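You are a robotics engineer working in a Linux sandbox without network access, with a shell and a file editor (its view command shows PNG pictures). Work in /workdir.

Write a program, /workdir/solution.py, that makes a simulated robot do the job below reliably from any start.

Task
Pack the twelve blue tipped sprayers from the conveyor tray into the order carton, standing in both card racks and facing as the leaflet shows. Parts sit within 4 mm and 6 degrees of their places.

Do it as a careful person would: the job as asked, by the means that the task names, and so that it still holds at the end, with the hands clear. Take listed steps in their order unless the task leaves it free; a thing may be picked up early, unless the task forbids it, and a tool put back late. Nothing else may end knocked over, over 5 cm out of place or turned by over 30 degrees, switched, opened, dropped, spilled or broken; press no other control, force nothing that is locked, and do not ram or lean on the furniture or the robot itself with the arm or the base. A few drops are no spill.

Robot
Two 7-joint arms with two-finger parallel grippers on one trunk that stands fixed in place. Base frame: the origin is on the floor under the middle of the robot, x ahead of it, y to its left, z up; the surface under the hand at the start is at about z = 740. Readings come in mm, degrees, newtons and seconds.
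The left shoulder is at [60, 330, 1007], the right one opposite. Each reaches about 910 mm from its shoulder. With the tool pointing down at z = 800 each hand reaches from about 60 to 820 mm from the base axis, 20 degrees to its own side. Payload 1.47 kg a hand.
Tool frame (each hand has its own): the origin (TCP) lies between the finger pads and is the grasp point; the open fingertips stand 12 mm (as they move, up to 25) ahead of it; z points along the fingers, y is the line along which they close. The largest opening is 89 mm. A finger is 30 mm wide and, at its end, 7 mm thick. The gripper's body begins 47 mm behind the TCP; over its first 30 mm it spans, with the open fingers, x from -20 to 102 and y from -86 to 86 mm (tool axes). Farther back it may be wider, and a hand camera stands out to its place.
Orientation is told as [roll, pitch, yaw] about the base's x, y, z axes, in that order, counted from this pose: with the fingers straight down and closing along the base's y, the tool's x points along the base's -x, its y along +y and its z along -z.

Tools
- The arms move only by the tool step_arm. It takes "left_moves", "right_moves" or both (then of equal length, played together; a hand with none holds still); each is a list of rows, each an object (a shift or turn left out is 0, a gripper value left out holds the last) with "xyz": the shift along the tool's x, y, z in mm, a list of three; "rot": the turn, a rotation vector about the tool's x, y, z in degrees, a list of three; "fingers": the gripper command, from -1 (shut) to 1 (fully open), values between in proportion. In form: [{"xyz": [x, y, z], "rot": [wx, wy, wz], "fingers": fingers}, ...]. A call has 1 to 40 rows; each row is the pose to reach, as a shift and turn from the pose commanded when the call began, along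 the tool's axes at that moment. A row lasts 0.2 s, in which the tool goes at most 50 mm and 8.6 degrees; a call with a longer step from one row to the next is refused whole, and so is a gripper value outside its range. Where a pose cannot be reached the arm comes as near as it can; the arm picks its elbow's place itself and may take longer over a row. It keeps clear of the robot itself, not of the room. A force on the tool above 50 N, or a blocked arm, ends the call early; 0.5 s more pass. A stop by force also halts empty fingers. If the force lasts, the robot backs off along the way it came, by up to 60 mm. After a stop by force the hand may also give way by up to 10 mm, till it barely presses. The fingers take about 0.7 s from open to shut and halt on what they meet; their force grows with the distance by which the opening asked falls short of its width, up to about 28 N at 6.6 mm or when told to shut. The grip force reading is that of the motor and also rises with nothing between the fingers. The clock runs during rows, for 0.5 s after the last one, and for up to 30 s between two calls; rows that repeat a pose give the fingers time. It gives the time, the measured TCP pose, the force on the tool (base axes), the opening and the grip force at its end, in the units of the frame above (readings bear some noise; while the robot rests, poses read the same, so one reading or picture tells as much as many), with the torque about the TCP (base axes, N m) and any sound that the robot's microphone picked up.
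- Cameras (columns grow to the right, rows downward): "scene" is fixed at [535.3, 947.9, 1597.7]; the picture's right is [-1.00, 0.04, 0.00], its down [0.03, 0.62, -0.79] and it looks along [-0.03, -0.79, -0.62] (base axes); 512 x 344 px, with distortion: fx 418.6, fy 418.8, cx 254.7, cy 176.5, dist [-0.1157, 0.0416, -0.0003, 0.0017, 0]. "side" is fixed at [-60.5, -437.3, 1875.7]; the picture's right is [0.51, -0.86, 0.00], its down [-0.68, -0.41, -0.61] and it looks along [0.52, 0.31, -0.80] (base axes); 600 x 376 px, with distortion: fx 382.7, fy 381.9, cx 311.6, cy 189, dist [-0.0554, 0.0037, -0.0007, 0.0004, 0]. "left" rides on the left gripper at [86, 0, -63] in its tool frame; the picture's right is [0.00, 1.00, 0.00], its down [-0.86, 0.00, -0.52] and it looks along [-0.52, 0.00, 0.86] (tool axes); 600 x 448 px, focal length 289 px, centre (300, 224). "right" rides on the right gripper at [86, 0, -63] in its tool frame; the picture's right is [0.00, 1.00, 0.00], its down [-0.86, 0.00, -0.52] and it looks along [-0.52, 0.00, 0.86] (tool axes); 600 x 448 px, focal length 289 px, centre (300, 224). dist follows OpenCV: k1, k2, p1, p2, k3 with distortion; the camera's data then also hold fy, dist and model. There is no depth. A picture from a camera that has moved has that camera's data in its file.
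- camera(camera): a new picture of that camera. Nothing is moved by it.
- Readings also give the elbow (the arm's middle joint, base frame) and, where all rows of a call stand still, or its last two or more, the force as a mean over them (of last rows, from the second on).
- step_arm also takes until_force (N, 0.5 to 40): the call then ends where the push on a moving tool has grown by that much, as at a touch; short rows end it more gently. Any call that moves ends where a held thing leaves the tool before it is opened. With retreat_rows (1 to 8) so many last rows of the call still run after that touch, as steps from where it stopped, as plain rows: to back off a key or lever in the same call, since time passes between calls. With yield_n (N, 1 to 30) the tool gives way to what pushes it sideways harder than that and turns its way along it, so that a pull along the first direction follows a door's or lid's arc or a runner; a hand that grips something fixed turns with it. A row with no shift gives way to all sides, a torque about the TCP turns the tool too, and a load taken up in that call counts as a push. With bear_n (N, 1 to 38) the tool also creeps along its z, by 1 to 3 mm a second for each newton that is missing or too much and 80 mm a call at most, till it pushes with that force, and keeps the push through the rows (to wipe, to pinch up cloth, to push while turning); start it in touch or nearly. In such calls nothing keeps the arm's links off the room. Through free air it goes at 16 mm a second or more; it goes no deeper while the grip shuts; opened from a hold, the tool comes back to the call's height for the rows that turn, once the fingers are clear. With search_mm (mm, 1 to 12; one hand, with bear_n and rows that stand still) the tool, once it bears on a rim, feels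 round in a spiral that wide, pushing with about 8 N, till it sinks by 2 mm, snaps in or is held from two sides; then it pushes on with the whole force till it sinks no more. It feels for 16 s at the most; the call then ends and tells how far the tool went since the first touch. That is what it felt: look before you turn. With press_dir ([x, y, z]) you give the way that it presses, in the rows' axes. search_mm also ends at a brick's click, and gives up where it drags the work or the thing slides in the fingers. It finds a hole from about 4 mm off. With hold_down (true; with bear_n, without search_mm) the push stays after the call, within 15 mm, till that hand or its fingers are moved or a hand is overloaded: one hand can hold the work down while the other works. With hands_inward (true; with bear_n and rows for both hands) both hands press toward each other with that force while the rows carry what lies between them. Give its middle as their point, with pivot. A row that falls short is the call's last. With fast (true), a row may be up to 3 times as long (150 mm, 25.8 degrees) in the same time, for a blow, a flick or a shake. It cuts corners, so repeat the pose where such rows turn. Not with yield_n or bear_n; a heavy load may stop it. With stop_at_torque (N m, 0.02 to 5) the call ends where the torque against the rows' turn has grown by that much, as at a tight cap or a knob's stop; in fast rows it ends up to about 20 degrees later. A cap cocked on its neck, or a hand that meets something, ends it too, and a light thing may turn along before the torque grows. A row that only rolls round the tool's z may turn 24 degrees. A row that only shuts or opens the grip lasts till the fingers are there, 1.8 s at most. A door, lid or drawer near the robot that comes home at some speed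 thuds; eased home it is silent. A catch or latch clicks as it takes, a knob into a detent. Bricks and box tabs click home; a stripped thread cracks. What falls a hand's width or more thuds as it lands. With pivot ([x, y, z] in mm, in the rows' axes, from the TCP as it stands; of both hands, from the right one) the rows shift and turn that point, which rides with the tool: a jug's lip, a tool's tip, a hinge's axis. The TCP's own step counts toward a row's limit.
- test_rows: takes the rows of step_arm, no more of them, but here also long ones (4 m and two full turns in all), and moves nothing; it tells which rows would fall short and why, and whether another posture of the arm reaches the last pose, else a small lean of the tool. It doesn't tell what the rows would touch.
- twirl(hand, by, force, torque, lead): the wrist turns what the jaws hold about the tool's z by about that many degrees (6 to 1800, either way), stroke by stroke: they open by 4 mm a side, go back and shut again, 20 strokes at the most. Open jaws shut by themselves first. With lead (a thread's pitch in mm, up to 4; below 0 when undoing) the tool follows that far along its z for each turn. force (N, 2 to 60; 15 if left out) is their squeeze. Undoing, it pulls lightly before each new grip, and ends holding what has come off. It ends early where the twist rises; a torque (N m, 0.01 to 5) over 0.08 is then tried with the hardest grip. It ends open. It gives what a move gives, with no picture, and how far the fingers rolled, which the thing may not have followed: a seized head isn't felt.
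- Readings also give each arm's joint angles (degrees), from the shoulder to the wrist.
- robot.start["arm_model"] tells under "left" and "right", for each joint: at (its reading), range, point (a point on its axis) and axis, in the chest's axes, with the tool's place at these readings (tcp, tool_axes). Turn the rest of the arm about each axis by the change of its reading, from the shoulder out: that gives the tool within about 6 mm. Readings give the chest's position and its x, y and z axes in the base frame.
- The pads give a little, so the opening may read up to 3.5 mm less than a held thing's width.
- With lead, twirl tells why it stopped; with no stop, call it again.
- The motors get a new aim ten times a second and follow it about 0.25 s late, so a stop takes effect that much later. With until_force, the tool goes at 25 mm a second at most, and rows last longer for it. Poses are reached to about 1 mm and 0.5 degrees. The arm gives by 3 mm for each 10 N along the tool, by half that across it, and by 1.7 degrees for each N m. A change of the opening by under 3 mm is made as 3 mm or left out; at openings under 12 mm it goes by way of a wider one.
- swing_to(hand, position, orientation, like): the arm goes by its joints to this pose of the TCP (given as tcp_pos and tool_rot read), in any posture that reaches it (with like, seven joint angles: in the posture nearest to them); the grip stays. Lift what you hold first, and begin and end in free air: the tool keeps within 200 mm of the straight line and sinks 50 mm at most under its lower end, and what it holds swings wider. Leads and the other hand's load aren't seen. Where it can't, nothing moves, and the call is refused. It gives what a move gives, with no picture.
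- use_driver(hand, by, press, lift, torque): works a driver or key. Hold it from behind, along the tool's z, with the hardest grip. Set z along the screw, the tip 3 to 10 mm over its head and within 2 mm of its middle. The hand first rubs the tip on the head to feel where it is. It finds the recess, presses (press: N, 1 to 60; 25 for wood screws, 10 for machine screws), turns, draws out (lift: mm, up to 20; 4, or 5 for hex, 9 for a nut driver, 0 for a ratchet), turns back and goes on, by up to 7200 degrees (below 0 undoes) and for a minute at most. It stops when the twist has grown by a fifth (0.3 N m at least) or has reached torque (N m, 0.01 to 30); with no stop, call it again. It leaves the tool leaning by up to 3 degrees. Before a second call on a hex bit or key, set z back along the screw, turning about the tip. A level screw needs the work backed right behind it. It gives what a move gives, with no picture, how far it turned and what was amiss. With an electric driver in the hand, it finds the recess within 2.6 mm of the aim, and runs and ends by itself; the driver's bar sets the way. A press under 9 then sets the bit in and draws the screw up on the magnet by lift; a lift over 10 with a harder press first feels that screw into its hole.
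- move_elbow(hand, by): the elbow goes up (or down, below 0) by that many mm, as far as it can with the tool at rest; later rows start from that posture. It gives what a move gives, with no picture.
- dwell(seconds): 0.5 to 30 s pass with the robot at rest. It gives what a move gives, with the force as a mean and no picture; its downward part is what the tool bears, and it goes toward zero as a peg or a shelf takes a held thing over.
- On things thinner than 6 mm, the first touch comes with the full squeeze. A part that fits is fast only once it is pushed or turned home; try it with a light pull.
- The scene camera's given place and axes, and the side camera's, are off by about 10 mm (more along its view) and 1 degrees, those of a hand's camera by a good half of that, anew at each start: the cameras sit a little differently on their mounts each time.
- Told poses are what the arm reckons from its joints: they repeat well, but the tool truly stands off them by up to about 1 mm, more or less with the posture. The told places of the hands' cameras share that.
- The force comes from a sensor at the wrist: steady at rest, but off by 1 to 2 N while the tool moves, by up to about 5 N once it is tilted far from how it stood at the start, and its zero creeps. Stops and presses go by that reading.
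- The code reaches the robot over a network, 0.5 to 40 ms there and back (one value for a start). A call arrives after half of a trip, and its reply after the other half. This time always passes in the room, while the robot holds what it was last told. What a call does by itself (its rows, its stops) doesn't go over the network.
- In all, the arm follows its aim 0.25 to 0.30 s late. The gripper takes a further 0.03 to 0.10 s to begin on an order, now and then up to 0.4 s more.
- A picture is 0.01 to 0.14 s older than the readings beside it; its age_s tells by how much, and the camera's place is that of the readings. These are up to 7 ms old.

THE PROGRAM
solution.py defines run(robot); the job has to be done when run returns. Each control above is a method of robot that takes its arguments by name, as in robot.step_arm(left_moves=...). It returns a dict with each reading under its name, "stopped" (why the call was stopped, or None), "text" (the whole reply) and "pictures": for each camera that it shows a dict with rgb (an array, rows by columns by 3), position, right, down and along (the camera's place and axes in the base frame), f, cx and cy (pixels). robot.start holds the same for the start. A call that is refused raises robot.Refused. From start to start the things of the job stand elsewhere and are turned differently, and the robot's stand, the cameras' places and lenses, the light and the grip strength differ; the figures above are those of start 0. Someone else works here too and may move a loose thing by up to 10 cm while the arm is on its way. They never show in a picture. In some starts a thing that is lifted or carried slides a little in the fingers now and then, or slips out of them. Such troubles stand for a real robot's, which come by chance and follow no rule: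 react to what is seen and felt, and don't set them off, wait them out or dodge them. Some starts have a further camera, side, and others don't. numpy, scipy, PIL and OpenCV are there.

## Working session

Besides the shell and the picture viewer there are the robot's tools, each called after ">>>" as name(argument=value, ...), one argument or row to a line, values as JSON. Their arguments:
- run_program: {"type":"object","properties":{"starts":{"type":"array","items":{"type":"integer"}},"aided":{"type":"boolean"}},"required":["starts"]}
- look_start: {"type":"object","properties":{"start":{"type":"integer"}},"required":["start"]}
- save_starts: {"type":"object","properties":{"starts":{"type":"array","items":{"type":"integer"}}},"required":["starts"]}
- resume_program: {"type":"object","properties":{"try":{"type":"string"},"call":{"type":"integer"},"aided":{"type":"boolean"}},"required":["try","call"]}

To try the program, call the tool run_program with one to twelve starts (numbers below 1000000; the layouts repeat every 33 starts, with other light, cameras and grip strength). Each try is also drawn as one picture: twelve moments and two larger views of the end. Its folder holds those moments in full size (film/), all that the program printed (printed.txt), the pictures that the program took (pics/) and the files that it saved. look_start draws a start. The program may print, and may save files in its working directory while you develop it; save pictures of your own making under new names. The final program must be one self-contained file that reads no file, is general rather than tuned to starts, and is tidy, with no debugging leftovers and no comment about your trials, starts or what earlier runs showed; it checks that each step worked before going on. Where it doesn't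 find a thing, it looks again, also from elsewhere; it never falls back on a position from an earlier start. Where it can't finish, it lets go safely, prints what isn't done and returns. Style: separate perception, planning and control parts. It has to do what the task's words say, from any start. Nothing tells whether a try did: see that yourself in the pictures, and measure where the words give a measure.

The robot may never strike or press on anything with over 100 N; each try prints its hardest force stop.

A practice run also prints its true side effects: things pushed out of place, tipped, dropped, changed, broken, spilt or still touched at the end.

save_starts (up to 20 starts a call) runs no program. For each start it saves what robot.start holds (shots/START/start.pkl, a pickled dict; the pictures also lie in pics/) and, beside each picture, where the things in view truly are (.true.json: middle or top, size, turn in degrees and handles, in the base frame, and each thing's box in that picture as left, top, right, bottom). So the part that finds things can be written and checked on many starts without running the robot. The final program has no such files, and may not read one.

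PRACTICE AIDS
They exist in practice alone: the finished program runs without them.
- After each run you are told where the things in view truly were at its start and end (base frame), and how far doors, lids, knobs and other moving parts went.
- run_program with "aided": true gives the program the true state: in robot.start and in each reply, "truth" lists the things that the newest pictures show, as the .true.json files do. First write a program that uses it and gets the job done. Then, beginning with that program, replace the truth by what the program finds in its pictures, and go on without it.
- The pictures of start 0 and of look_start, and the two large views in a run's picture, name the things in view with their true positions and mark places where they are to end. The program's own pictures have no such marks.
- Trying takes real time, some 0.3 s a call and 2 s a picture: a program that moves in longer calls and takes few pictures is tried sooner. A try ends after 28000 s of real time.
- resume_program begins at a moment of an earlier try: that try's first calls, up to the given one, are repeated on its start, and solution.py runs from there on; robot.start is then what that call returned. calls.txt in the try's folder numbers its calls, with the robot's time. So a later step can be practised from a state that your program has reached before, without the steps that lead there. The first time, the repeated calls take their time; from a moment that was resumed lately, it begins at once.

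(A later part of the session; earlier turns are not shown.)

>>> run_program(
  starts=[67,68,71,72,74,77,78,79,81,82,84,85],
  aided=true,
)

```text
start 67: the program ran to its end; ended at 808 s after 513 calls; force stops 0; side effects: none; picture: runs/034_start67/film.png
truly, at the start (base frame, mm): card rack middle [620.0, -228.0, 809.0], turned -86.0 degrees; blue tipped short sprayer middle [464.0, 389.0, 850.0], turned -94.0 degrees; blue tipped short sprayer middle [520.0, 389.0, 850.0], turned -87.0 degrees; blue tipped short sprayer middle [630.0, 389.0, 850.0], turned -91.0 degrees; blue tipped short sprayer middle [684.0, 389.0, 850.0], turned -93.0 degrees; blue tipped short sprayer middle [520.0, 302.0, 850.0], turned -88.0 degrees; blue tipped short sprayer middle [575.0, 302.0, 850.0], turned -90.0 degrees; card rack middle [561.0, -444.0, 809.0], turned -108.0 degrees; blue tipped short sprayer middle [630.0, 302.0, 850.0], turned -92.0 degrees; blue tipped short sprayer middle [684.0, 302.0, 850.0], turned -94.0 degrees; blue tipped short sprayer middle [465.0, 215.0, 850.0], turned -87.0 degrees; blue tipped short sprayer middle [520.0, 215.0, 850.0], turned -89.0 degrees; blue tipped short sprayer middle [575.0, 215.0, 850.0], turned -91.0 degrees; blue tipped short sprayer middle [685.0, 215.0, 850.0], turned -86.0 degrees; green tipped short sprayer middle [465.0, 302.0, 850.0], turned -86.0 degrees; order carton right flap middle [585.0, -110.0, 842.0], turned to 172.0 degrees (shut -90.0, open 172.0)
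truly, at the end (base frame, mm): card rack middle [585.0, 49.0, 815.0], turned -90.0 degrees; blue tipped short sprayer middle [717.0, -48.0, 816.0], turned 90.0 degrees; blue tipped short sprayer middle [620.0, 49.0, 816.0], turned 91.0 degrees; blue tipped short sprayer middle [503.0, -47.0, 816.0], turned -90.0 degrees; blue tipped short sprayer middle [454.0, 49.0, 816.0], turned -90.0 degrees; blue tipped short sprayer middle [669.0, -47.0, 816.0], turned 90.0 degrees; blue tipped short sprayer middle [551.0, -47.0, 816.0], turned -89.0 degrees; card rack middle [586.0, -48.0, 815.0], turned -90.0 degrees; blue tipped short sprayer middle [552.0, 49.0, 816.0], turned -89.0 degrees; blue tipped short sprayer middle [454.0, -47.0, 816.0], turned -90.0 degrees; blue tipped short sprayer middle [717.0, 50.0, 816.0], turned 90.0 degrees; blue tipped short sprayer middle [669.0, 49.0, 816.0], turned 91.0 degrees; blue tipped short sprayer middle [620.0, -48.0, 816.0], turned 91.0 degrees; blue tipped short sprayer middle [503.0, 50.0, 816.0], turned -89.0 degrees; green tipped short sprayer middle [465.0, 302.0, 850.0], turned -86.0 degrees; red tipped short sprayer middle [575.0, 389.0, 850.0], turned -89.0 degrees
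truly, parts that move: order carton right flap turns from -90 (shut) to 172 (open) degrees: 172 at the start, 172 to 172.1 on the way, 172.1 at the end; order carton left flap turns from -90 (shut) to 172 (open) degrees: 172 at the start, 172 to 172.1 on the way, 172.1 at the end; order carton near flap turns from -90 (shut) to 172 (open) degrees: 172 at the start, 172 to 172.1 on the way, 172.1 at the end; order carton far flap turns from -90 (shut) to 172 (open) degrees: 172 at the start, 172 to 172 on the way, 172 at the end
Trouble: something slipped out of the right hand
Both racks and all twelve sprayers are packed.

start 68: the program ran to its end; ended at 818 s after 502 calls; force stops 0; side effects: none; picture: runs/034_start68/film.png
truly, at the start (base frame, mm): card rack middle [665.0, -406.0, 809.0], turned -85.0 degrees; blue tipped short sprayer middle [464.0, 189.0, 850.0], turned -94.0 degrees; blue tipped short sprayer middle [520.0, 189.0, 850.0], turned -87.0 degrees; blue tipped short sprayer middle [630.0, 189.0, 850.0], turned -91.0 degrees; blue tipped short sprayer middle [685.0, 189.0, 850.0], turned -93.0 degrees; blue tipped short sprayer middle [520.0, 102.0, 850.0], turned -88.0 degrees; blue tipped short sprayer middle [575.0, 102.0, 850.0], turned -90.0 degrees; card rack middle [710.0, -587.0, 809.0], turned 105.0 degrees; blue tipped short sprayer middle [630.0, 102.0, 850.0], turned -92.0 degrees; blue tipped short sprayer middle [684.0, 102.0, 850.0], turned -94.0 degrees; blue tipped short sprayer middle [465.0, 15.0, 850.0], turned -87.0 degrees; blue tipped short sprayer middle [520.0, 15.0, 850.0], turned -89.0 degrees; blue tipped short sprayer middle [575.0, 15.0, 850.0], turned -91.0 degrees; blue tipped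 short sprayer middle [686.0, 15.0, 850.0], turned -86.0 degrees; order carton near flap middle [412.0, -200.0, 837.0], turned to 172.0 degrees (shut -90.0, open 172.0); order carton left flap middle [585.0, -90.0, 842.0], turned to 172.0 degrees (shut -90.0, open 172.0)
truly, at the end (base frame, mm): card rack middle [584.0, -152.0, 815.0], turned -90.0 degrees; blue tipped short sprayer middle [717.0, -249.0, 816.0], turned 91.0 degrees; blue tipped short sprayer middle [618.0, -153.0, 816.0], turned 90.0 degrees; blue tipped short sprayer middle [504.0, -248.0, 816.0], turned -90.0 degrees; blue tipped short sprayer middle [453.0, -151.0, 816.0], turned -90.0 degrees; blue tipped short sprayer middle [668.0, -249.0, 816.0], turned 90.0 degrees; blue tipped short sprayer middle [552.0, -248.0, 816.0], turned -89.0 degrees; card rack middle [586.0, -249.0, 815.0], turned 90.0 degrees; blue tipped short sprayer middle [550.0, -151.0, 816.0], turned -90.0 degrees; blue tipped short sprayer middle [455.0, -248.0, 816.0], turned -90.0 degrees; blue tipped short sprayer middle [716.0, -153.0, 816.0], turned 90.0 degrees; blue tipped short sprayer middle [667.0, -152.0, 816.0], turned 90.0 degrees; blue tipped short sprayer middle [620.0, -249.0, 816.0], turned 90.0 degrees; blue tipped short sprayer middle [501.0, -152.0, 816.0], turned -90.0 degrees; order carton right flap middle [586.0, -310.0, 842.0], turned to 172.1 degrees (shut -90.0, open 172.0); red tipped short sprayer middle [575.0, 189.0, 850.0], turned -89.0 degrees
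truly, parts that move: order carton near flap turns from -90 (shut) to 172 (open) degrees: 172 at the start, 172 to 172.1 on the way, 172.1 at the end; order carton left flap turns from -90 (shut) to 172 (open) degrees: 172 at the start, 172 to 172.1 on the way, 172.1 at the end; order carton right flap turns from -90 (shut) to 172 (open) degrees: 172 at the start, 172 to 172.1 on the way, 172.1 at the end; order carton far flap turns from -90 (shut) to 172 (open) degrees: 172 at the start, 172 to 172.1 on the way, 172.1 at the end
Both racks and all twelve sprayers are packed.

start 71: the program ran to its end; ended at 786 s after 480 calls; force stops 0; side effects: none; picture: runs/034_start71/film.png
truly, at the start (base frame, mm): card rack middle [609.0, -454.0, 809.0], turned -75.0 degrees; blue tipped short sprayer middle [464.0, 189.0, 850.0], turned -94.0 degrees; blue tipped short sprayer middle [520.0, 189.0, 850.0], turned -87.0 degrees; blue tipped short sprayer middle [630.0, 189.0, 850.0], turned -91.0 degrees; blue tipped short sprayer middle [685.0, 189.0, 850.0], turned -93.0 degrees; blue tipped short sprayer middle [520.0, 102.0, 850.0], turned -88.0 degrees; blue tipped short sprayer middle [575.0, 102.0, 850.0], turned -90.0 degrees; card rack middle [571.0, -648.0, 809.0], turned 99.0 degrees; blue tipped short sprayer middle [630.0, 102.0, 850.0], turned -92.0 degrees; blue tipped short sprayer middle [684.0, 102.0, 850.0], turned -94.0 degrees; blue tipped short sprayer middle [465.0, 15.0, 850.0], turned -87.0 degrees; blue tipped short sprayer middle [520.0, 15.0, 850.0], turned -89.0 degrees; blue tipped short sprayer middle [575.0, 15.0, 850.0], turned -91.0 degrees; blue tipped short sprayer middle [686.0, 15.0, 850.0], turned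 -86.0 degrees; order carton near flap middle [412.0, -200.0, 837.0], turned to 172.0 degrees (shut -90.0, open 172.0); green tipped short sprayer middle [466.0, 102.0, 850.0], turned -86.0 degrees
truly, at the end (base frame, mm): card rack middle [584.0, -151.0, 815.0], turned -90.0 degrees; blue tipped short sprayer middle [718.0, -249.0, 816.0], turned 91.0 degrees; blue tipped short sprayer middle [618.0, -152.0, 816.0], turned 90.0 degrees; blue tipped short sprayer middle [505.0, -248.0, 816.0], turned -90.0 degrees; blue tipped short sprayer middle [453.0, -151.0, 816.0], turned -90.0 degrees; blue tipped short sprayer middle [669.0, -248.0, 816.0], turned 90.0 degrees; blue tipped short sprayer middle [552.0, -248.0, 816.0], turned -90.0 degrees; card rack middle [587.0, -248.0, 815.0], turned 90.0 degrees; blue tipped short sprayer middle [551.0, -151.0, 816.0], turned -90.0 degrees; blue tipped short sprayer middle [455.0, -248.0, 816.0], turned -90.0 degrees; blue tipped short sprayer middle [716.0, -151.0, 816.0], turned 90.0 degrees; blue tipped short sprayer middle [667.0, -151.0, 816.0], turned 90.0 degrees; blue tipped short sprayer middle [620.0, -249.0, 816.0], turned 90.0 degrees; blue tipped short sprayer middle [501.0, -152.0, 816.0], turned -90.0 degrees; order carton right flap middle [586.0, -309.0, 842.0], turned to 172.1 degrees (shut -90.0, open 172.0); red tipped short sprayer middle [575.0, 189.0, 850.0], turned -89.0 degrees
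truly, parts that move: order carton near flap turns from -90 (shut) to 172 (open) degrees: 172 at the start, 172 to 172.1 on the way, 172.1 at the end; order carton right flap turns from -90 (shut) to 172 (open) degrees: 172 at the start, 172 to 172.1 on the way, 172.1 at the end; order carton left flap turns from -90 (shut) to 172 (open) degrees: 172 at the start, 172 to 172.1 on the way, 172.1 at the end; order carton far flap turns from -90 (shut) to 172 (open) degrees: 172 at the start, 172 to 172.1 on the way, 172.1 at the end
Both racks and all twelve sprayers are packed.

start 72: the program ran to its end; ended at 801 s after 486 calls; force stops 0; side effects: none; picture: runs/034_start72/film.png
truly, at the start (base frame, mm): card rack middle [566.0, -381.0, 809.0], turned -84.0 degrees; blue tipped short sprayer middle [467.0, 236.0, 850.0], turned -94.0 degrees; blue tipped short sprayer middle [523.0, 236.0, 850.0], turned -87.0 degrees; blue tipped short sprayer middle [632.0, 236.0, 850.0], turned -91.0 degrees; blue tipped short sprayer middle [687.0, 236.0, 850.0], turned -93.0 degrees; blue tipped short sprayer middle [523.0, 149.0, 850.0], turned -88.0 degrees; blue tipped short sprayer middle [578.0, 149.0, 850.0], turned -90.0 degrees; card rack middle [586.0, -619.0, 809.0], turned -98.0 degrees; blue tipped short sprayer middle [632.0, 149.0, 850.0], turned -92.0 degrees; blue tipped short sprayer middle [687.0, 149.0, 850.0], turned -94.0 degrees; blue tipped short sprayer middle [468.0, 62.0, 850.0], turned -87.0 degrees; blue tipped short sprayer middle [523.0, 62.0, 850.0], turned -89.0 degrees; blue tipped short sprayer middle [578.0, 62.0, 850.0], turned -91.0 degrees; blue tipped short sprayer middle [688.0, 62.0, 850.0],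 turned -86.0 degrees; order carton near flap middle [412.0, -200.0, 837.0], turned to 172.0 degrees (shut -90.0, open 172.0); order carton left flap middle [585.0, -90.0, 842.0], turned to 172.0 degrees (shut -90.0, open 172.0)
truly, at the end (base frame, mm): card rack middle [586.0, -151.0, 815.0], turned -90.0 degrees; blue tipped short sprayer middle [717.0, -248.0, 816.0], turned 91.0 degrees; blue tipped short sprayer middle [620.0, -152.0, 816.0], turned 90.0 degrees; blue tipped short sprayer middle [504.0, -249.0, 816.0], turned -89.0 degrees; blue tipped short sprayer middle [456.0, -152.0, 816.0], turned -90.0 degrees; blue tipped short sprayer middle [669.0, -248.0, 816.0], turned 90.0 degrees; blue tipped short sprayer middle [552.0, -249.0, 816.0], turned -90.0 degrees; card rack middle [586.0, -249.0, 815.0], turned -90.0 degrees; blue tipped short sprayer middle [553.0, -151.0, 816.0], turned -89.0 degrees; blue tipped short sprayer middle [455.0, -249.0, 816.0], turned -90.0 degrees; blue tipped short sprayer middle [718.0, -152.0, 816.0], turned 90.0 degrees; blue tipped short sprayer middle [669.0, -152.0, 816.0], turned 90.0 degrees; blue tipped short sprayer middle [620.0, -250.0, 816.0], turned 90.0 degrees; blue tipped short sprayer middle [504.0, -151.0, 816.0], turned -90.0 degrees; red tipped short sprayer middle [578.0, 236.0, 850.0], turned -89.0 degrees; order carton right flap middle [586.0, -309.0, 842.0], turned to 172.4 degrees (shut -90.0, open 172.0)
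truly, parts that move: order carton near flap turns from -90 (shut) to 172 (open) degrees: 172 at the start, 172 to 172.1 on the way, 172.1 at the end; order carton left flap turns from -90 (shut) to 172 (open) degrees: 172 at the start, 172 to 172.1 on the way, 172.1 at the end; order carton right flap turns from -90 (shut) to 172 (open) degrees: 172.1 at the start, 172.1 to 172.4 on the way, 172.4 at the end; order carton far flap turns from -90 (shut) to 172 (open) degrees: 172 at the start, 172 to 172.1 on the way, 172.1 at the end
Both racks and all twelve sprayers are packed.

start 74: the program ran to its end; ended at 814 s after 510 calls; force stops 0; side effects: none; picture: runs/034_start74/film.png
truly, at the start (base frame, mm): card rack middle [560.0, -394.0, 809.0], turned -87.0 degrees; blue tipped short sprayer middle [464.0, 239.0, 850.0], turned -94.0 degrees; blue tipped short sprayer middle [520.0, 239.0, 850.0], turned -87.0 degrees; blue tipped short sprayer middle [630.0, 239.0, 850.0], turned -91.0 degrees; blue tipped short sprayer middle [684.0, 239.0, 850.0], turned -93.0 degrees; blue tipped short sprayer middle [520.0, 152.0, 850.0], turned -88.0 degrees; blue tipped short sprayer middle [575.0, 152.0, 850.0], turned -90.0 degrees; card rack middle [542.0, -554.0, 809.0], turned 86.0 degrees; blue tipped short sprayer middle [630.0, 152.0, 850.0], turned -92.0 degrees; blue tipped short sprayer middle [684.0, 152.0, 850.0], turned -94.0 degrees; blue tipped short sprayer middle [465.0, 65.0, 850.0], turned -87.0 degrees; blue tipped short sprayer middle [520.0, 65.0, 850.0], turned -89.0 degrees; blue tipped short sprayer middle [575.0, 65.0, 850.0], turned -91.0 degrees; blue tipped short sprayer middle [686.0, 65.0, 850.0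], turned -86.0 degrees; order carton near flap middle [412.0, -150.0, 837.0], turned to 172.0 degrees (shut -90.0, open 172.0); order carton left flap middle [585.0, -40.0, 842.0], turned to 172.0 degrees (shut -90.0, open 172.0)
truly, at the end (base frame, mm): card rack middle [587.0, -101.0, 815.0], turned -90.0 degrees; blue tipped short sprayer middle [717.0, -198.0, 816.0], turned 90.0 degrees; blue tipped short sprayer middle [621.0, -101.0, 816.0], turned 90.0 degrees; blue tipped short sprayer middle [504.0, -196.0, 816.0], turned -90.0 degrees; blue tipped short sprayer middle [456.0, -101.0, 816.0], turned -90.0 degrees; blue tipped short sprayer middle [669.0, -198.0, 816.0], turned 90.0 degrees; blue tipped short sprayer middle [554.0, -197.0, 816.0], turned -89.0 degrees; card rack middle [587.0, -198.0, 815.0], turned 90.0 degrees; blue tipped short sprayer middle [554.0, -101.0, 816.0], turned -89.0 degrees; blue tipped short sprayer middle [456.0, -197.0, 816.0], turned -90.0 degrees; blue tipped short sprayer middle [718.0, -101.0, 816.0], turned 89.0 degrees; blue tipped short sprayer middle [670.0, -101.0, 816.0], turned 90.0 degrees; blue tipped short sprayer middle [620.0, -198.0, 816.0], turned 90.0 degrees; blue tipped short sprayer middle [506.0, -101.0, 816.0], turned -90.0 degrees; red tipped short sprayer middle [575.0, 239.0, 850.0], turned -89.0 degrees; green tipped short sprayer middle [465.0, 152.0, 850.0], turned -86.0 degrees
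truly, parts that move: order carton near flap turns from -90 (shut) to 172 (open) degrees: 172 at the start, 172 to 172.1 on the way, 172.1 at the end; order carton left flap turns from -90 (shut) to 172 (open) degrees: 172 at the start, 172 to 172.1 on the way, 172.1 at the end; order carton right flap turns from -90 (shut) to 172 (open) degrees: 172 at the start, 172 to 172.1 on the way, 172.1 at the end; order carton far flap turns from -90 (shut) to 172 (open) degrees: 172 at the start, 172 to 172 on the way, 172 at the end
Both racks and all twelve sprayers are packed.

start 77: the program ran to its end; ended at 798 s after 495 calls; force stops 0; side effects: none; picture: runs/034_start77/film.png
truly, at the start (base frame, mm): card rack middle [585.0, -300.0, 809.0], turned -94.0 degrees; blue tipped short sprayer middle [464.0, 339.0, 850.0], turned -94.0 degrees; blue tipped short sprayer middle [520.0, 339.0, 850.0], turned -87.0 degrees; blue tipped short sprayer middle [630.0, 339.0, 850.0], turned -91.0 degrees; blue tipped short sprayer middle [685.0, 339.0, 850.0], turned -93.0 degrees; blue tipped short sprayer middle [520.0, 252.0, 850.0], turned -88.0 degrees; blue tipped short sprayer middle [575.0, 252.0, 850.0], turned -90.0 degrees; card rack middle [559.0, -532.0, 809.0], turned -71.0 degrees; blue tipped short sprayer middle [630.0, 252.0, 850.0], turned -92.0 degrees; blue tipped short sprayer middle [684.0, 252.0, 850.0], turned -94.0 degrees; blue tipped short sprayer middle [465.0, 165.0, 850.0], turned -87.0 degrees; blue tipped short sprayer middle [520.0, 165.0, 850.0], turned -89.0 degrees; blue tipped short sprayer middle [575.0, 165.0, 850.0], turned -91.0 degrees; blue tipped short sprayer middle [686.0, 165.0, 850.0],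 turned -86.0 degrees; green tipped short sprayer middle [466.0, 252.0, 850.0], turned -86.0 degrees; order carton near flap middle [412.0, -50.0, 837.0], turned to 172.0 degrees (shut -90.0, open 172.0)
truly, at the end (base frame, mm): card rack middle [585.0, -1.0, 815.0], turned -89.0 degrees; blue tipped short sprayer middle [716.0, -96.0, 816.0], turned 91.0 degrees; blue tipped short sprayer middle [619.0, -1.0, 816.0], turned 91.0 degrees; blue tipped short sprayer middle [504.0, -97.0, 816.0], turned -89.0 degrees; blue tipped short sprayer middle [454.0, -2.0, 816.0], turned -89.0 degrees; blue tipped short sprayer middle [667.0, -95.0, 816.0], turned 91.0 degrees; blue tipped short sprayer middle [552.0, -97.0, 816.0], turned -88.0 degrees; card rack middle [585.0, -96.0, 815.0], turned -90.0 degrees; blue tipped short sprayer middle [551.0, -1.0, 816.0], turned -89.0 degrees; blue tipped short sprayer middle [455.0, -97.0, 816.0], turned -89.0 degrees; blue tipped short sprayer middle [717.0, 0.0, 816.0], turned 91.0 degrees; blue tipped short sprayer middle [667.0, 0.0, 816.0], turned 91.0 degrees; blue tipped short sprayer middle [619.0, -97.0, 816.0], turned 91.0 degrees; blue tipped short sprayer middle [503.0, -2.0, 816.0], turned -89.0 degrees; red tipped short sprayer middle [575.0, 339.0, 850.0], turned -89.0 degrees; green tipped short sprayer middle [466.0, 252.0, 850.0], turned -86.0 degrees
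truly, parts that move: order carton near flap turns from -90 (shut) to 172 (open) degrees: 172 at the start, 172 to 172.1 on the way, 172.1 at the end; order carton right flap turns from -90 (shut) to 172 (open) degrees: 172 at the start, 172 to 172.1 on the way, 172.1 at the end; order carton left flap turns from -90 (shut) to 172 (open) degrees: 172 at the start, 172 to 172.1 on the way, 172.1 at the end; order carton far flap turns from -90 (shut) to 172 (open) degrees: 172 at the start, 172 to 172 on the way, 172 at the end
Both racks and all twelve sprayers are packed.

start 78: the program ran to its end; ended at 788 s after 493 calls; force stops 0; side effects: none; picture: runs/034_start78/film.png
truly, at the start (base frame, mm): card rack middle [562.0, -362.0, 809.0], turned -89.0 degrees; blue tipped short sprayer middle [464.0, 239.0, 850.0], turned -94.0 degrees; blue tipped short sprayer middle [520.0, 239.0, 850.0], turned -87.0 degrees; blue tipped short sprayer middle [630.0, 239.0, 850.0], turned -91.0 degrees; blue tipped short sprayer middle [685.0, 239.0, 850.0], turned -93.0 degrees; blue tipped short sprayer middle [520.0, 152.0, 850.0], turned -88.0 degrees; blue tipped short sprayer middle [575.0, 152.0, 850.0], turned -90.0 degrees; card rack middle [576.0, -531.0, 809.0], turned -84.0 degrees; blue tipped short sprayer middle [630.0, 152.0, 850.0], turned -92.0 degrees; blue tipped short sprayer middle [684.0, 152.0, 850.0], turned -94.0 degrees; blue tipped short sprayer middle [465.0, 65.0, 850.0], turned -87.0 degrees; blue tipped short sprayer middle [520.0, 65.0, 850.0], turned -89.0 degrees; blue tipped short sprayer middle [575.0, 65.0, 850.0], turned -91.0 degrees; blue tipped short sprayer middle [686.0, 65.0, 850.0], turned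 -86.0 degrees; green tipped short sprayer middle [466.0, 152.0, 850.0], turned -86.0 degrees; order carton near flap middle [412.0, -150.0, 837.0], turned to 172.0 degrees (shut -90.0, open 172.0)
truly, at the end (base frame, mm): card rack middle [585.0, -102.0, 815.0], turned -90.0 degrees; blue tipped short sprayer middle [717.0, -199.0, 816.0], turned 90.0 degrees; blue tipped short sprayer middle [619.0, -103.0, 816.0], turned 90.0 degrees; blue tipped short sprayer middle [503.0, -198.0, 816.0], turned -90.0 degrees; blue tipped short sprayer middle [454.0, -103.0, 816.0], turned -89.0 degrees; blue tipped short sprayer middle [668.0, -198.0, 816.0], turned 90.0 degrees; blue tipped short sprayer middle [552.0, -198.0, 816.0], turned -89.0 degrees; card rack middle [585.0, -198.0, 815.0], turned -90.0 degrees; blue tipped short sprayer middle [552.0, -102.0, 816.0], turned -89.0 degrees; blue tipped short sprayer middle [454.0, -198.0, 816.0], turned -90.0 degrees; blue tipped short sprayer middle [716.0, -102.0, 816.0], turned 90.0 degrees; blue tipped short sprayer middle [667.0, -102.0, 816.0], turned 90.0 degrees; blue tipped short sprayer middle [619.0, -199.0, 816.0], turned 91.0 degrees; blue tipped short sprayer middle [502.0, -102.0, 816.0], turned -90.0 degrees; red tipped short sprayer middle [575.0, 239.0, 850.0], turned -89.0 degrees; green tipped short sprayer middle [466.0, 152.0, 850.0], turned -86.0 degrees
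truly, parts that move: order carton near flap turns from -90 (shut) to 172 (open) degrees: 172 at the start, 172 to 172.1 on the way, 172.1 at the end; order carton right flap turns from -90 (shut) to 172 (open) degrees: 172 at the start, 172 to 172.1 on the way, 172.1 at the end; order carton left flap turns from -90 (shut) to 172 (open) degrees: 172 at the start, 172 to 172.1 on the way, 172.1 at the end; order carton far flap turns from -90 (shut) to 172 (open) degrees: 172 at the start, 172 to 172.1 on the way, 172.1 at the end
Both racks and all twelve sprayers are packed.

start 79: the program ran to its end; ended at 775 s after 493 calls; force stops 0; side effects: none; picture: runs/034_start79/film.png
truly, at the start (base frame, mm): card rack middle [609.0, -325.0, 809.0], turned 88.0 degrees; blue tipped short sprayer middle [464.0, 239.0, 850.0], turned -94.0 degrees; blue tipped short sprayer middle [520.0, 239.0, 850.0], turned -87.0 degrees; blue tipped short sprayer middle [630.0, 239.0, 850.0], turned -91.0 degrees; blue tipped short sprayer middle [685.0, 239.0, 850.0], turned -93.0 degrees; blue tipped short sprayer middle [520.0, 152.0, 850.0], turned -88.0 degrees; blue tipped short sprayer middle [575.0, 152.0, 850.0], turned -90.0 degrees; card rack middle [574.0, -506.0, 809.0], turned 74.0 degrees; blue tipped short sprayer middle [630.0, 152.0, 850.0], turned -92.0 degrees; blue tipped short sprayer middle [684.0, 152.0, 850.0], turned -94.0 degrees; blue tipped short sprayer middle [465.0, 65.0, 850.0], turned -87.0 degrees; blue tipped short sprayer middle [520.0, 65.0, 850.0], turned -89.0 degrees; blue tipped short sprayer middle [575.0, 65.0, 850.0], turned -91.0 degrees; blue tipped short sprayer middle [686.0, 65.0, 850.0], turned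 -86.0 degrees; order carton near flap middle [412.0, -150.0, 837.0], turned to 172.0 degrees (shut -90.0, open 172.0); green tipped short sprayer middle [466.0, 152.0, 850.0], turned -86.0 degrees
truly, at the end (base frame, mm): card rack middle [584.0, -102.0, 815.0], turned 90.0 degrees; blue tipped short sprayer middle [715.0, -198.0, 816.0], turned 90.0 degrees; blue tipped short sprayer middle [619.0, -102.0, 816.0], turned 90.0 degrees; blue tipped short sprayer middle [502.0, -198.0, 816.0], turned -90.0 degrees; blue tipped short sprayer middle [453.0, -101.0, 816.0], turned -90.0 degrees; blue tipped short sprayer middle [667.0, -199.0, 816.0], turned 90.0 degrees; blue tipped short sprayer middle [551.0, -198.0, 816.0], turned -90.0 degrees; card rack middle [584.0, -198.0, 815.0], turned 90.0 degrees; blue tipped short sprayer middle [551.0, -102.0, 816.0], turned -90.0 degrees; blue tipped short sprayer middle [453.0, -198.0, 816.0], turned -90.0 degrees; blue tipped short sprayer middle [716.0, -102.0, 816.0], turned 90.0 degrees; blue tipped short sprayer middle [667.0, -102.0, 816.0], turned 89.0 degrees; blue tipped short sprayer middle [619.0, -199.0, 816.0], turned 90.0 degrees; blue tipped short sprayer middle [503.0, -101.0, 816.0], turned -90.0 degrees; red tipped short sprayer middle [575.0, 239.0, 850.0], turned -89.0 degrees; green tipped short sprayer middle [466.0, 152.0, 850.0], turned -86.0 degrees
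truly, parts that move: order carton near flap turns from -90 (shut) to 172 (open) degrees: 172 at the start, 172 to 172.1 on the way, 172.1 at the end; order carton left flap turns from -90 (shut) to 172 (open) degrees: 172 at the start, 172 to 172.1 on the way, 172.1 at the end; order carton right flap turns from -90 (shut) to 172 (open) degrees: 172 at the start, 172 to 172.1 on the way, 172.1 at the end; order carton far flap turns from -90 (shut) to 172 (open) degrees: 172 at the start, 172 to 172 on the way, 172 at the end
Both racks and all twelve sprayers are packed.

start 81: the program ran to its end; ended at 780 s after 488 calls; force stops 0; side effects: none; picture: runs/034_start81/film.png
truly, at the start (base frame, mm): card rack middle [601.0, -245.0, 809.0], turned -83.0 degrees; blue tipped short sprayer middle [464.0, 339.0, 850.0], turned -94.0 degrees; blue tipped short sprayer middle [520.0, 339.0, 850.0], turned -87.0 degrees; blue tipped short sprayer middle [630.0, 339.0, 850.0], turned -91.0 degrees; blue tipped short sprayer middle [684.0, 339.0, 850.0], turned -93.0 degrees; blue tipped short sprayer middle [520.0, 252.0, 850.0], turned -88.0 degrees; blue tipped short sprayer middle [575.0, 252.0, 850.0], turned -90.0 degrees; card rack middle [630.0, -419.0, 809.0], turned -85.0 degrees; blue tipped short sprayer middle [630.0, 252.0, 850.0], turned -92.0 degrees; blue tipped short sprayer middle [684.0, 252.0, 850.0], turned -94.0 degrees; blue tipped short sprayer middle [465.0, 165.0, 850.0], turned -87.0 degrees; blue tipped short sprayer middle [520.0, 165.0, 850.0], turned -89.0 degrees; blue tipped short sprayer middle [575.0, 165.0, 850.0], turned -91.0 degrees; blue tipped short sprayer middle [685.0, 165.0, 850.0],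 turned -86.0 degrees; green tipped short sprayer middle [465.0, 252.0, 850.0], turned -86.0 degrees; order carton near flap middle [412.0, -50.0, 837.0], turned to 172.0 degrees (shut -90.0, open 172.0)
truly, at the end (base frame, mm): card rack middle [587.0, -2.0, 815.0], turned -90.0 degrees; blue tipped short sprayer middle [718.0, -99.0, 816.0], turned 90.0 degrees; blue tipped short sprayer middle [621.0, -2.0, 816.0], turned 90.0 degrees; blue tipped short sprayer middle [504.0, -98.0, 816.0], turned -90.0 degrees; blue tipped short sprayer middle [455.0, -2.0, 816.0], turned -90.0 degrees; blue tipped short sprayer middle [668.0, -99.0, 816.0], turned 90.0 degrees; blue tipped short sprayer middle [552.0, -98.0, 816.0], turned -90.0 degrees; card rack middle [586.0, -99.0, 815.0], turned -90.0 degrees; blue tipped short sprayer middle [553.0, -1.0, 816.0], turned -90.0 degrees; blue tipped short sprayer middle [455.0, -99.0, 816.0], turned -90.0 degrees; blue tipped short sprayer middle [718.0, -3.0, 816.0], turned 89.0 degrees; blue tipped short sprayer middle [669.0, -3.0, 816.0], turned 90.0 degrees; blue tipped short sprayer middle [620.0, -99.0, 816.0], turned 90.0 degrees; blue tipped short sprayer middle [505.0, -1.0, 816.0], turned -90.0 degrees; red tipped short sprayer middle [575.0, 339.0, 850.0], turned -89.0 degrees; green tipped short sprayer middle [465.0, 252.0, 850.0], turned -86.0 degrees
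truly, parts that move: order carton near flap turns from -90 (shut) to 172 (open) degrees: 172 at the start, 172 to 172.1 on the way, 172.1 at the end; order carton right flap turns from -90 (shut) to 172 (open) degrees: 172 at the start, 172 to 172.1 on the way, 172.1 at the end; order carton left flap turns from -90 (shut) to 172 (open) degrees: 172 at the start, 172 to 172.1 on the way, 172.1 at the end; order carton far flap turns from -90 (shut) to 172 (open) degrees: 172 at the start, 172 to 172.1 on the way, 172.1 at the end
Both racks and all twelve sprayers are packed.

start 82: the program ran to its end; ended at 816 s after 502 calls; force stops 0; side effects: none; picture: runs/034_start82/film.png
truly, at the start (base frame, mm): card rack middle [608.0, -312.0, 809.0], turned -82.0 degrees; blue tipped short sprayer middle [464.0, 289.0, 850.0], turned -94.0 degrees; blue tipped short sprayer middle [520.0, 289.0, 850.0], turned -87.0 degrees; blue tipped short sprayer middle [630.0, 289.0, 850.0], turned -91.0 degrees; blue tipped short sprayer middle [684.0, 289.0, 850.0], turned -93.0 degrees; blue tipped short sprayer middle [520.0, 202.0, 850.0], turned -88.0 degrees; blue tipped short sprayer middle [575.0, 202.0, 850.0], turned -90.0 degrees; card rack middle [603.0, -496.0, 809.0], turned -102.0 degrees; blue tipped short sprayer middle [630.0, 202.0, 850.0], turned -92.0 degrees; blue tipped short sprayer middle [684.0, 202.0, 850.0], turned -94.0 degrees; blue tipped short sprayer middle [465.0, 115.0, 850.0], turned -87.0 degrees; blue tipped short sprayer middle [520.0, 115.0, 850.0], turned -89.0 degrees; blue tipped short sprayer middle [575.0, 115.0, 850.0], turned -91.0 degrees; blue tipped short sprayer middle [686.0, 115.0, 850.0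], turned -86.0 degrees; order carton near flap middle [412.0, -100.0, 837.0], turned to 172.0 degrees (shut -90.0, open 172.0); order carton left flap middle [585.0, 10.0, 842.0], turned to 172.0 degrees (shut -90.0, open 172.0)
truly, at the end (base frame, mm): card rack middle [585.0, -52.0, 815.0], turned -90.0 degrees; blue tipped short sprayer middle [718.0, -150.0, 816.0], turned 89.0 degrees; blue tipped short sprayer middle [619.0, -53.0, 816.0], turned 90.0 degrees; blue tipped short sprayer middle [504.0, -147.0, 816.0], turned -90.0 degrees; blue tipped short sprayer middle [454.0, -52.0, 816.0], turned -90.0 degrees; blue tipped short sprayer middle [669.0, -150.0, 816.0], turned 90.0 degrees; blue tipped short sprayer middle [552.0, -148.0, 816.0], turned -89.0 degrees; card rack middle [586.0, -149.0, 815.0], turned -91.0 degrees; blue tipped short sprayer middle [550.0, -52.0, 816.0], turned -90.0 degrees; blue tipped short sprayer middle [455.0, -146.0, 816.0], turned -90.0 degrees; blue tipped short sprayer middle [717.0, -53.0, 816.0], turned 90.0 degrees; blue tipped short sprayer middle [667.0, -52.0, 816.0], turned 89.0 degrees; blue tipped short sprayer middle [620.0, -149.0, 816.0], turned 90.0 degrees; blue tipped short sprayer middle [503.0, -51.0, 816.0], turned -90.0 degrees; red tipped short sprayer middle [575.0, 289.0, 850.0], turned -89.0 degrees; green tipped short sprayer middle [465.0, 202.0, 850.0], turned -86.0 degrees
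truly, parts that move: order carton near flap turns from -90 (shut) to 172 (open) degrees: 172 at the start, 172 to 172.1 on the way, 172.1 at the end; order carton left flap turns from -90 (shut) to 172 (open) degrees: 172 at the start, 172 to 172.1 on the way, 172.1 at the end; order carton right flap turns from -90 (shut) to 172 (open) degrees: 172 at the start, 172 to 172.1 on the way, 172.1 at the end; order carton far flap turns from -90 (shut) to 172 (open) degrees: 172 at the start, 172 to 172.1 on the way, 172.1 at the end
Both racks and all twelve sprayers are packed.

start 84: the program ran to its end; ended at 804 s after 502 calls; force stops 0; side effects: none; picture: runs/034_start84/film.png
truly, at the start (base frame, mm): card rack middle [683.0, -383.0, 809.0], turned -111.0 degrees; blue tipped short sprayer middle [514.0, 239.0, 850.0], turned -94.0 degrees; blue tipped short sprayer middle [570.0, 239.0, 850.0], turned -87.0 degrees; blue tipped short sprayer middle [680.0, 239.0, 850.0], turned -91.0 degrees; blue tipped short sprayer middle [734.0, 239.0, 850.0], turned -93.0 degrees; blue tipped short sprayer middle [570.0, 152.0, 850.0], turned -88.0 degrees; blue tipped short sprayer middle [625.0, 152.0, 850.0], turned -90.0 degrees; card rack middle [673.0, -611.0, 809.0], turned -77.0 degrees; blue tipped short sprayer middle [680.0, 152.0, 850.0], turned -92.0 degrees; blue tipped short sprayer middle [734.0, 152.0, 850.0], turned -94.0 degrees; blue tipped short sprayer middle [515.0, 65.0, 850.0], turned -87.0 degrees; blue tipped short sprayer middle [570.0, 65.0, 850.0], turned -89.0 degrees; blue tipped short sprayer middle [625.0, 65.0, 850.0], turned -91.0 degrees; blue tipped short sprayer middle [736.0, 65.0, 850.0],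 turned -86.0 degrees; order carton near flap middle [462.0, -150.0, 837.0], turned to 172.0 degrees (shut -90.0, open 172.0); order carton left flap middle [635.0, -40.0, 842.0], turned to 172.0 degrees (shut -90.0, open 172.0)
truly, at the end (base frame, mm): card rack middle [633.0, -100.0, 815.0], turned -90.0 degrees; blue tipped short sprayer middle [765.0, -198.0, 816.0], turned 90.0 degrees; blue tipped short sprayer middle [667.0, -101.0, 816.0], turned 90.0 degrees; blue tipped short sprayer middle [552.0, -198.0, 816.0], turned -90.0 degrees; blue tipped short sprayer middle [503.0, -100.0, 816.0], turned -89.0 degrees; blue tipped short sprayer middle [716.0, -198.0, 816.0], turned 90.0 degrees; blue tipped short sprayer middle [600.0, -198.0, 816.0], turned -90.0 degrees; card rack middle [634.0, -198.0, 815.0], turned -90.0 degrees; blue tipped short sprayer middle [599.0, -101.0, 816.0], turned -90.0 degrees; blue tipped short sprayer middle [503.0, -197.0, 816.0], turned -91.0 degrees; blue tipped short sprayer middle [764.0, -100.0, 816.0], turned 91.0 degrees; blue tipped short sprayer middle [715.0, -100.0, 816.0], turned 90.0 degrees; blue tipped short sprayer middle [669.0, -198.0, 816.0], turned 90.0 degrees; blue tipped short sprayer middle [551.0, -100.0, 816.0], turned -90.0 degrees; red tipped short sprayer middle [625.0, 239.0, 850.0], turned -89.0 degrees; green tipped short sprayer middle [515.0, 152.0, 850.0], turned -86.0 degrees
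truly, parts that move: order carton near flap turns from -90 (shut) to 172 (open) degrees: 172 at the start, 172 to 172.1 on the way, 172.1 at the end; order carton left flap turns from -90 (shut) to 172 (open) degrees: 172 at the start, 172 to 172.1 on the way, 172.1 at the end; order carton right flap turns from -90 (shut) to 172 (open) degrees: 172 at the start, 172 to 172.1 on the way, 172.1 at the end; order carton far flap turns from -90 (shut) to 172 (open) degrees: 172 at the start, 172 to 172.1 on the way, 172.1 at the end
Both racks and all twelve sprayers are packed.

start 85: the program ran to its end; ended at 806 s after 497 calls; force stops 0; side effects: none; picture: runs/034_start85/film.png
truly, at the start (base frame, mm): card rack middle [727.0, -338.0, 809.0], turned -89.0 degrees; blue tipped short sprayer middle [564.0, 289.0, 850.0], turned -94.0 degrees; blue tipped short sprayer middle [620.0, 289.0, 850.0], turned -87.0 degrees; blue tipped short sprayer middle [730.0, 289.0, 850.0], turned -91.0 degrees; blue tipped short sprayer middle [785.0, 289.0, 850.0], turned -93.0 degrees; blue tipped short sprayer middle [620.0, 202.0, 850.0], turned -88.0 degrees; blue tipped short sprayer middle [675.0, 202.0, 850.0], turned -90.0 degrees; card rack middle [667.0, -484.0, 809.0], turned -102.0 degrees; blue tipped short sprayer middle [730.0, 202.0, 850.0], turned -92.0 degrees; blue tipped short sprayer middle [784.0, 202.0, 850.0], turned -94.0 degrees; blue tipped short sprayer middle [565.0, 115.0, 850.0], turned -87.0 degrees; blue tipped short sprayer middle [620.0, 115.0, 850.0], turned -89.0 degrees; blue tipped short sprayer middle [675.0, 115.0, 850.0], turned -91.0 degrees; blue tipped short sprayer middle [786.0, 115.0, 850.0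], turned -86.0 degrees; order carton near flap middle [512.0, -100.0, 837.0], turned to 172.0 degrees (shut -90.0, open 172.0); order carton right flap middle [685.0, -210.0, 842.0], turned to 172.0 degrees (shut -90.0, open 172.0)
truly, at the end (base frame, mm): card rack middle [685.0, -52.0, 815.0], turned -90.0 degrees; blue tipped short sprayer middle [814.0, -149.0, 816.0], turned 90.0 degrees; blue tipped short sprayer middle [718.0, -52.0, 816.0], turned 90.0 degrees; blue tipped short sprayer middle [600.0, -147.0, 816.0], turned -91.0 degrees; blue tipped short sprayer middle [553.0, -51.0, 816.0], turned -90.0 degrees; blue tipped short sprayer middle [765.0, -148.0, 816.0], turned 90.0 degrees; blue tipped short sprayer middle [648.0, -148.0, 816.0], turned -90.0 degrees; card rack middle [683.0, -148.0, 815.0], turned -90.0 degrees; blue tipped short sprayer middle [651.0, -51.0, 816.0], turned -90.0 degrees; blue tipped short sprayer middle [552.0, -147.0, 816.0], turned -90.0 degrees; blue tipped short sprayer middle [816.0, -53.0, 816.0], turned 90.0 degrees; blue tipped short sprayer middle [768.0, -53.0, 816.0], turned 90.0 degrees; blue tipped short sprayer middle [717.0, -149.0, 816.0], turned 90.0 degrees; blue tipped short sprayer middle [602.0, -52.0, 816.0], turned -90.0 degrees; green tipped short sprayer middle [566.0, 202.0, 850.0], turned -86.0 degrees; red tipped short sprayer middle [675.0, 289.0, 850.0], turned -89.0 degrees
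truly, parts that move: order carton near flap turns from -90 (shut) to 172 (open) degrees: 172 at the start, 172 to 172.1 on the way, 172.1 at the end; order carton right flap turns from -90 (shut) to 172 (open) degrees: 172 at the start, 172 to 172.1 on the way, 172.1 at the end; order carton left flap turns from -90 (shut) to 172 (open) degrees: 172 at the start, 172 to 172.1 on the way, 172.1 at the end; order carton far flap turns from -90 (shut) to 172 (open) degrees: 172 at the start, 172 to 172.1 on the way, 172.1 at the end
Both racks and all twelve sprayers are packed.
```

```bash
cd /workdir; cat dev/final_err.py; python dev/final_err.py runs/034_* 2>&1 | cut -c1-250 | head -40; grep -c SLID runs/034_*/log.txt | tr '\n' ' '; grep -h TROUBLE runs/034_*/log.txt
```

```text
import sys,json; sys.path[:0]=['.','dev']
from core import *
np.set_printoptions(precision=1,suppress=True,linewidth=220,sign=' ',floatmode='fixed')
for run in sys.argv[1:]:
    ds=[json.loads(l) for l in open(run+'/pictruth.jsonl')]
    last=None;C={}
    print(run)
    for d in ds:
        for t in d['truth'] or []:
            if 'flap' in t['name'] and t.get('pivot'): C[t['name'][13:-5]]=t['pivot']
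        if 'left' not in C or 'right' not in C: continue
        c=(np.array(C['left'])+C['right'])[:2]/2
        R=sorted([(t['centre'][1]-c[1],t['centre'][0]-c[0],wrap(t['yaw']+90,180)) for t in d['truth'] if 'rack' in t['name'] and abs(t['centre'][1]-c[1])<70 and t['centre'][2]<817])
        s=(tuple(c),[(x,round(y-np.sign(y)*48.5,1),a) for y,x,a in R])
        if len(R)==2 and s!=last: print('  ',d['n'],d['tag'][:2],'carton',c,'racks',np.array(s[1]).tolist());last=s
runs/034_start67
   107 ['look', 'look_from'] carton [ 585.0    0.0] racks [[1.0, 0.5, 0.0], [0.0, 1.5, 0.0]]
   156 ['look', 'look_from'] carton [ 585.0    0.0] racks [[1.0, 0.5, 0.0], [0.0, 0.5, 0.0]]
   166 ['look', 'look_from'] carton [ 585.5    0.0] racks [[1.5, 0.5, 0.0], [0.5, 1.5, 0.0]]
   198 ['look', 'look_from'] carton [ 586.0    0.0] racks [[1.0, 0.5, 0.0], [0.0, 1.5, 0.0]]
   208 ['look', 'look_from'] carton [ 586.0    0.0] racks [[1.0, 0.5, 0.0], [0.0, 0.5, 0.0]]
   376 ['look', 'look_from'] carton [ 586.0    0.0] racks [[0.0, 0.5, 0.0], [0.0, 0.5, 0.0]]
   508 ['look', 'look_from'] carton [ 585.5    0.0] racks [[0.5, 0.5, 0.0], [-0.5, 0.5, 0.0]]
   512 ['look', 'look_from'] carton [ 585.0    0.0] racks [[1.0, 0.5, 0.0], [0.0, 0.5, 0.0]]
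runs/034_start68
   74 ['look', 'look_from'] carton [ 585.0 -200.0] racks [[0.0, 0.5, 0.0], [0.0, -0.5, 0.0]]
   133 ['look', 'look_from'] carton [ 585.5 -200.0] racks [[0.5, 0.5, 0.0], [0.5, -0.5, 0.0]]
   165 ['look', 'look_from'] carton [ 586.0 -200.0] racks [[0.0, 0.5, 0.0], [0.0, -0.5, 0.0]]
   301 ['look', 'look_from'] carton [ 586.0 -200.0] racks [[0.0, 0.5, 0.0], [-1.0, -0.5, 0.0]]
   365 ['look', 'look_from'] carton [ 586.0 -200.0] racks [[2.0, 0.5, 0.0], [-1.0, -0.5, 0.0]]
   475 ['look', 'look_from'] carton [ 585.5 -200.0] racks [[1.5, 1.5, 0.0], [-1.5, -0.5, 0.0]]
   490 ['look', 'look_from'] carton [ 585.5 -200.0] racks [[-0.5, 2.5, 0.0], [-1.5, -0.5, 0.0]]
   501 ['look', 'look_from'] carton [ 585.5 -200.0] racks [[0.5, -0.5, 0.0], [-1.5, -0.5, 0.0]]
runs/034_start71
   74 ['look', 'look_from'] carton [ 585.0 -200.0] racks [[1.0, 0.5, 0.0], [0.0, 0.5, 0.0]]
   133 ['look', 'look_from'] carton [ 585.5 -200.0] racks [[1.5, 0.5, 0.0], [0.5, 0.5, 0.0]]
   165 ['look', 'look_from'] carton [ 586.0 -200.0] racks [[1.0, 0.5, 0.0], [0.0, 0.5, 0.0]]
   301 ['look', 'look_from'] carton [ 586.0 -200.0] racks [[1.0, 0.5, 0.0], [-1.0, 0.5, 0.0]]
   343 ['look', 'look_from'] carton [ 586.0 -200.0] racks [[0.0, 0.5, 0.0], [-1.0, 0.5, 0.0]]
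   365 ['look', 'look_from'] carton [ 586.0 -200.0] racks [[1.0, 0.5, 0.0], [-1.0, 0.5, 0.0]]
   475 ['look', 'look_from'] carton [ 585.5 -200.0] racks [[1.5, 0.5, 0.0], [-1.5, 0.5, 0.0]]
runs/034_start72
   78 ['look', 'look_from'] carton [ 585.0 -200.0] racks [[1.0, -0.5, 0.0], [0.0, 0.5, 0.0]]
   137 ['look', 'look_from'] carton [ 585.5 -200.0] racks [[0.5, -0.5, 0.0], [0.5, 0.5, 0.0]]
   169 ['look', 'look_from'] carton [ 586.0 -200.0] racks [[0.0, -0.5, 0.0], [0.0, 0.5, 0.0]]
   307 ['look', 'look_from'] carton [ 586.0 -200.0] racks [[0.0, -0.5, 0.0], [-2.0, 0.5, 0.0]]
   393 ['look', 'look_from'] carton [ 586.0 -200.0] racks [[0.0, -0.5, 0.0], [0.0, 0.5, 0.0]]
runs/034_start74
   78 ['look', 'look_from'] carton [ 585.0 -150.0] racks [[-1.0, 0.5, 0.0], [1.0, 0.5, 0.0]]
   138 ['look', 'look_from'] carton [ 585.5 -150.0] racks [[-0.5, 0.5, 0.0], [0.5, 0.5, 0.0]]
   171 ['look', 'look_from'] carton [ 586.0 -150.0] racks [[-1.0, 0.5, 0.0], [0.0, 0.5, 0.0]]
   247 ['look', 'look_from'] carton [ 586.0 -150.0] racks [[-1.0, 0.5, 0.0], [1.0, 0.5, 0.0]]
   307 ['look', 'look_from'] carton [ 586.0 -150.0] racks [[-1.0, 0.5, 0.0], [0.0, 0.5, 0.0]]
   371 ['look', 'look_from'] carton [ 586.0 -150.0] racks [[2.0, 1.5, 0.0], [0.0, 0.5, 0.0]]
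   376 ['look', 'grip_sprayer'] carton [ 586.0 -150.0] racks [[1.0, 1.5, 0.0], [0.0, 0.5, 0.0]]
runs/034_start67/log.txt:6 runs/034_start68/log.txt:1 runs/034_start71/log.txt:0 runs/034_start72/log.txt:2 runs/034_start74/log.txt:6 runs/034_start77/log.txt:5 runs/034_start78/log.txt:7 runs/034_start79/log.txt:0 runs/034_start81/log.txt:11 runs/034_start82/log.txt:7 runs/034_start84/log.txt:4 runs/034_start85/log.txt:6 TROUBLE Dropped something slipped out of the right hand ['check_hold', 'move', 'lower_rack', 'pack_rack']
```

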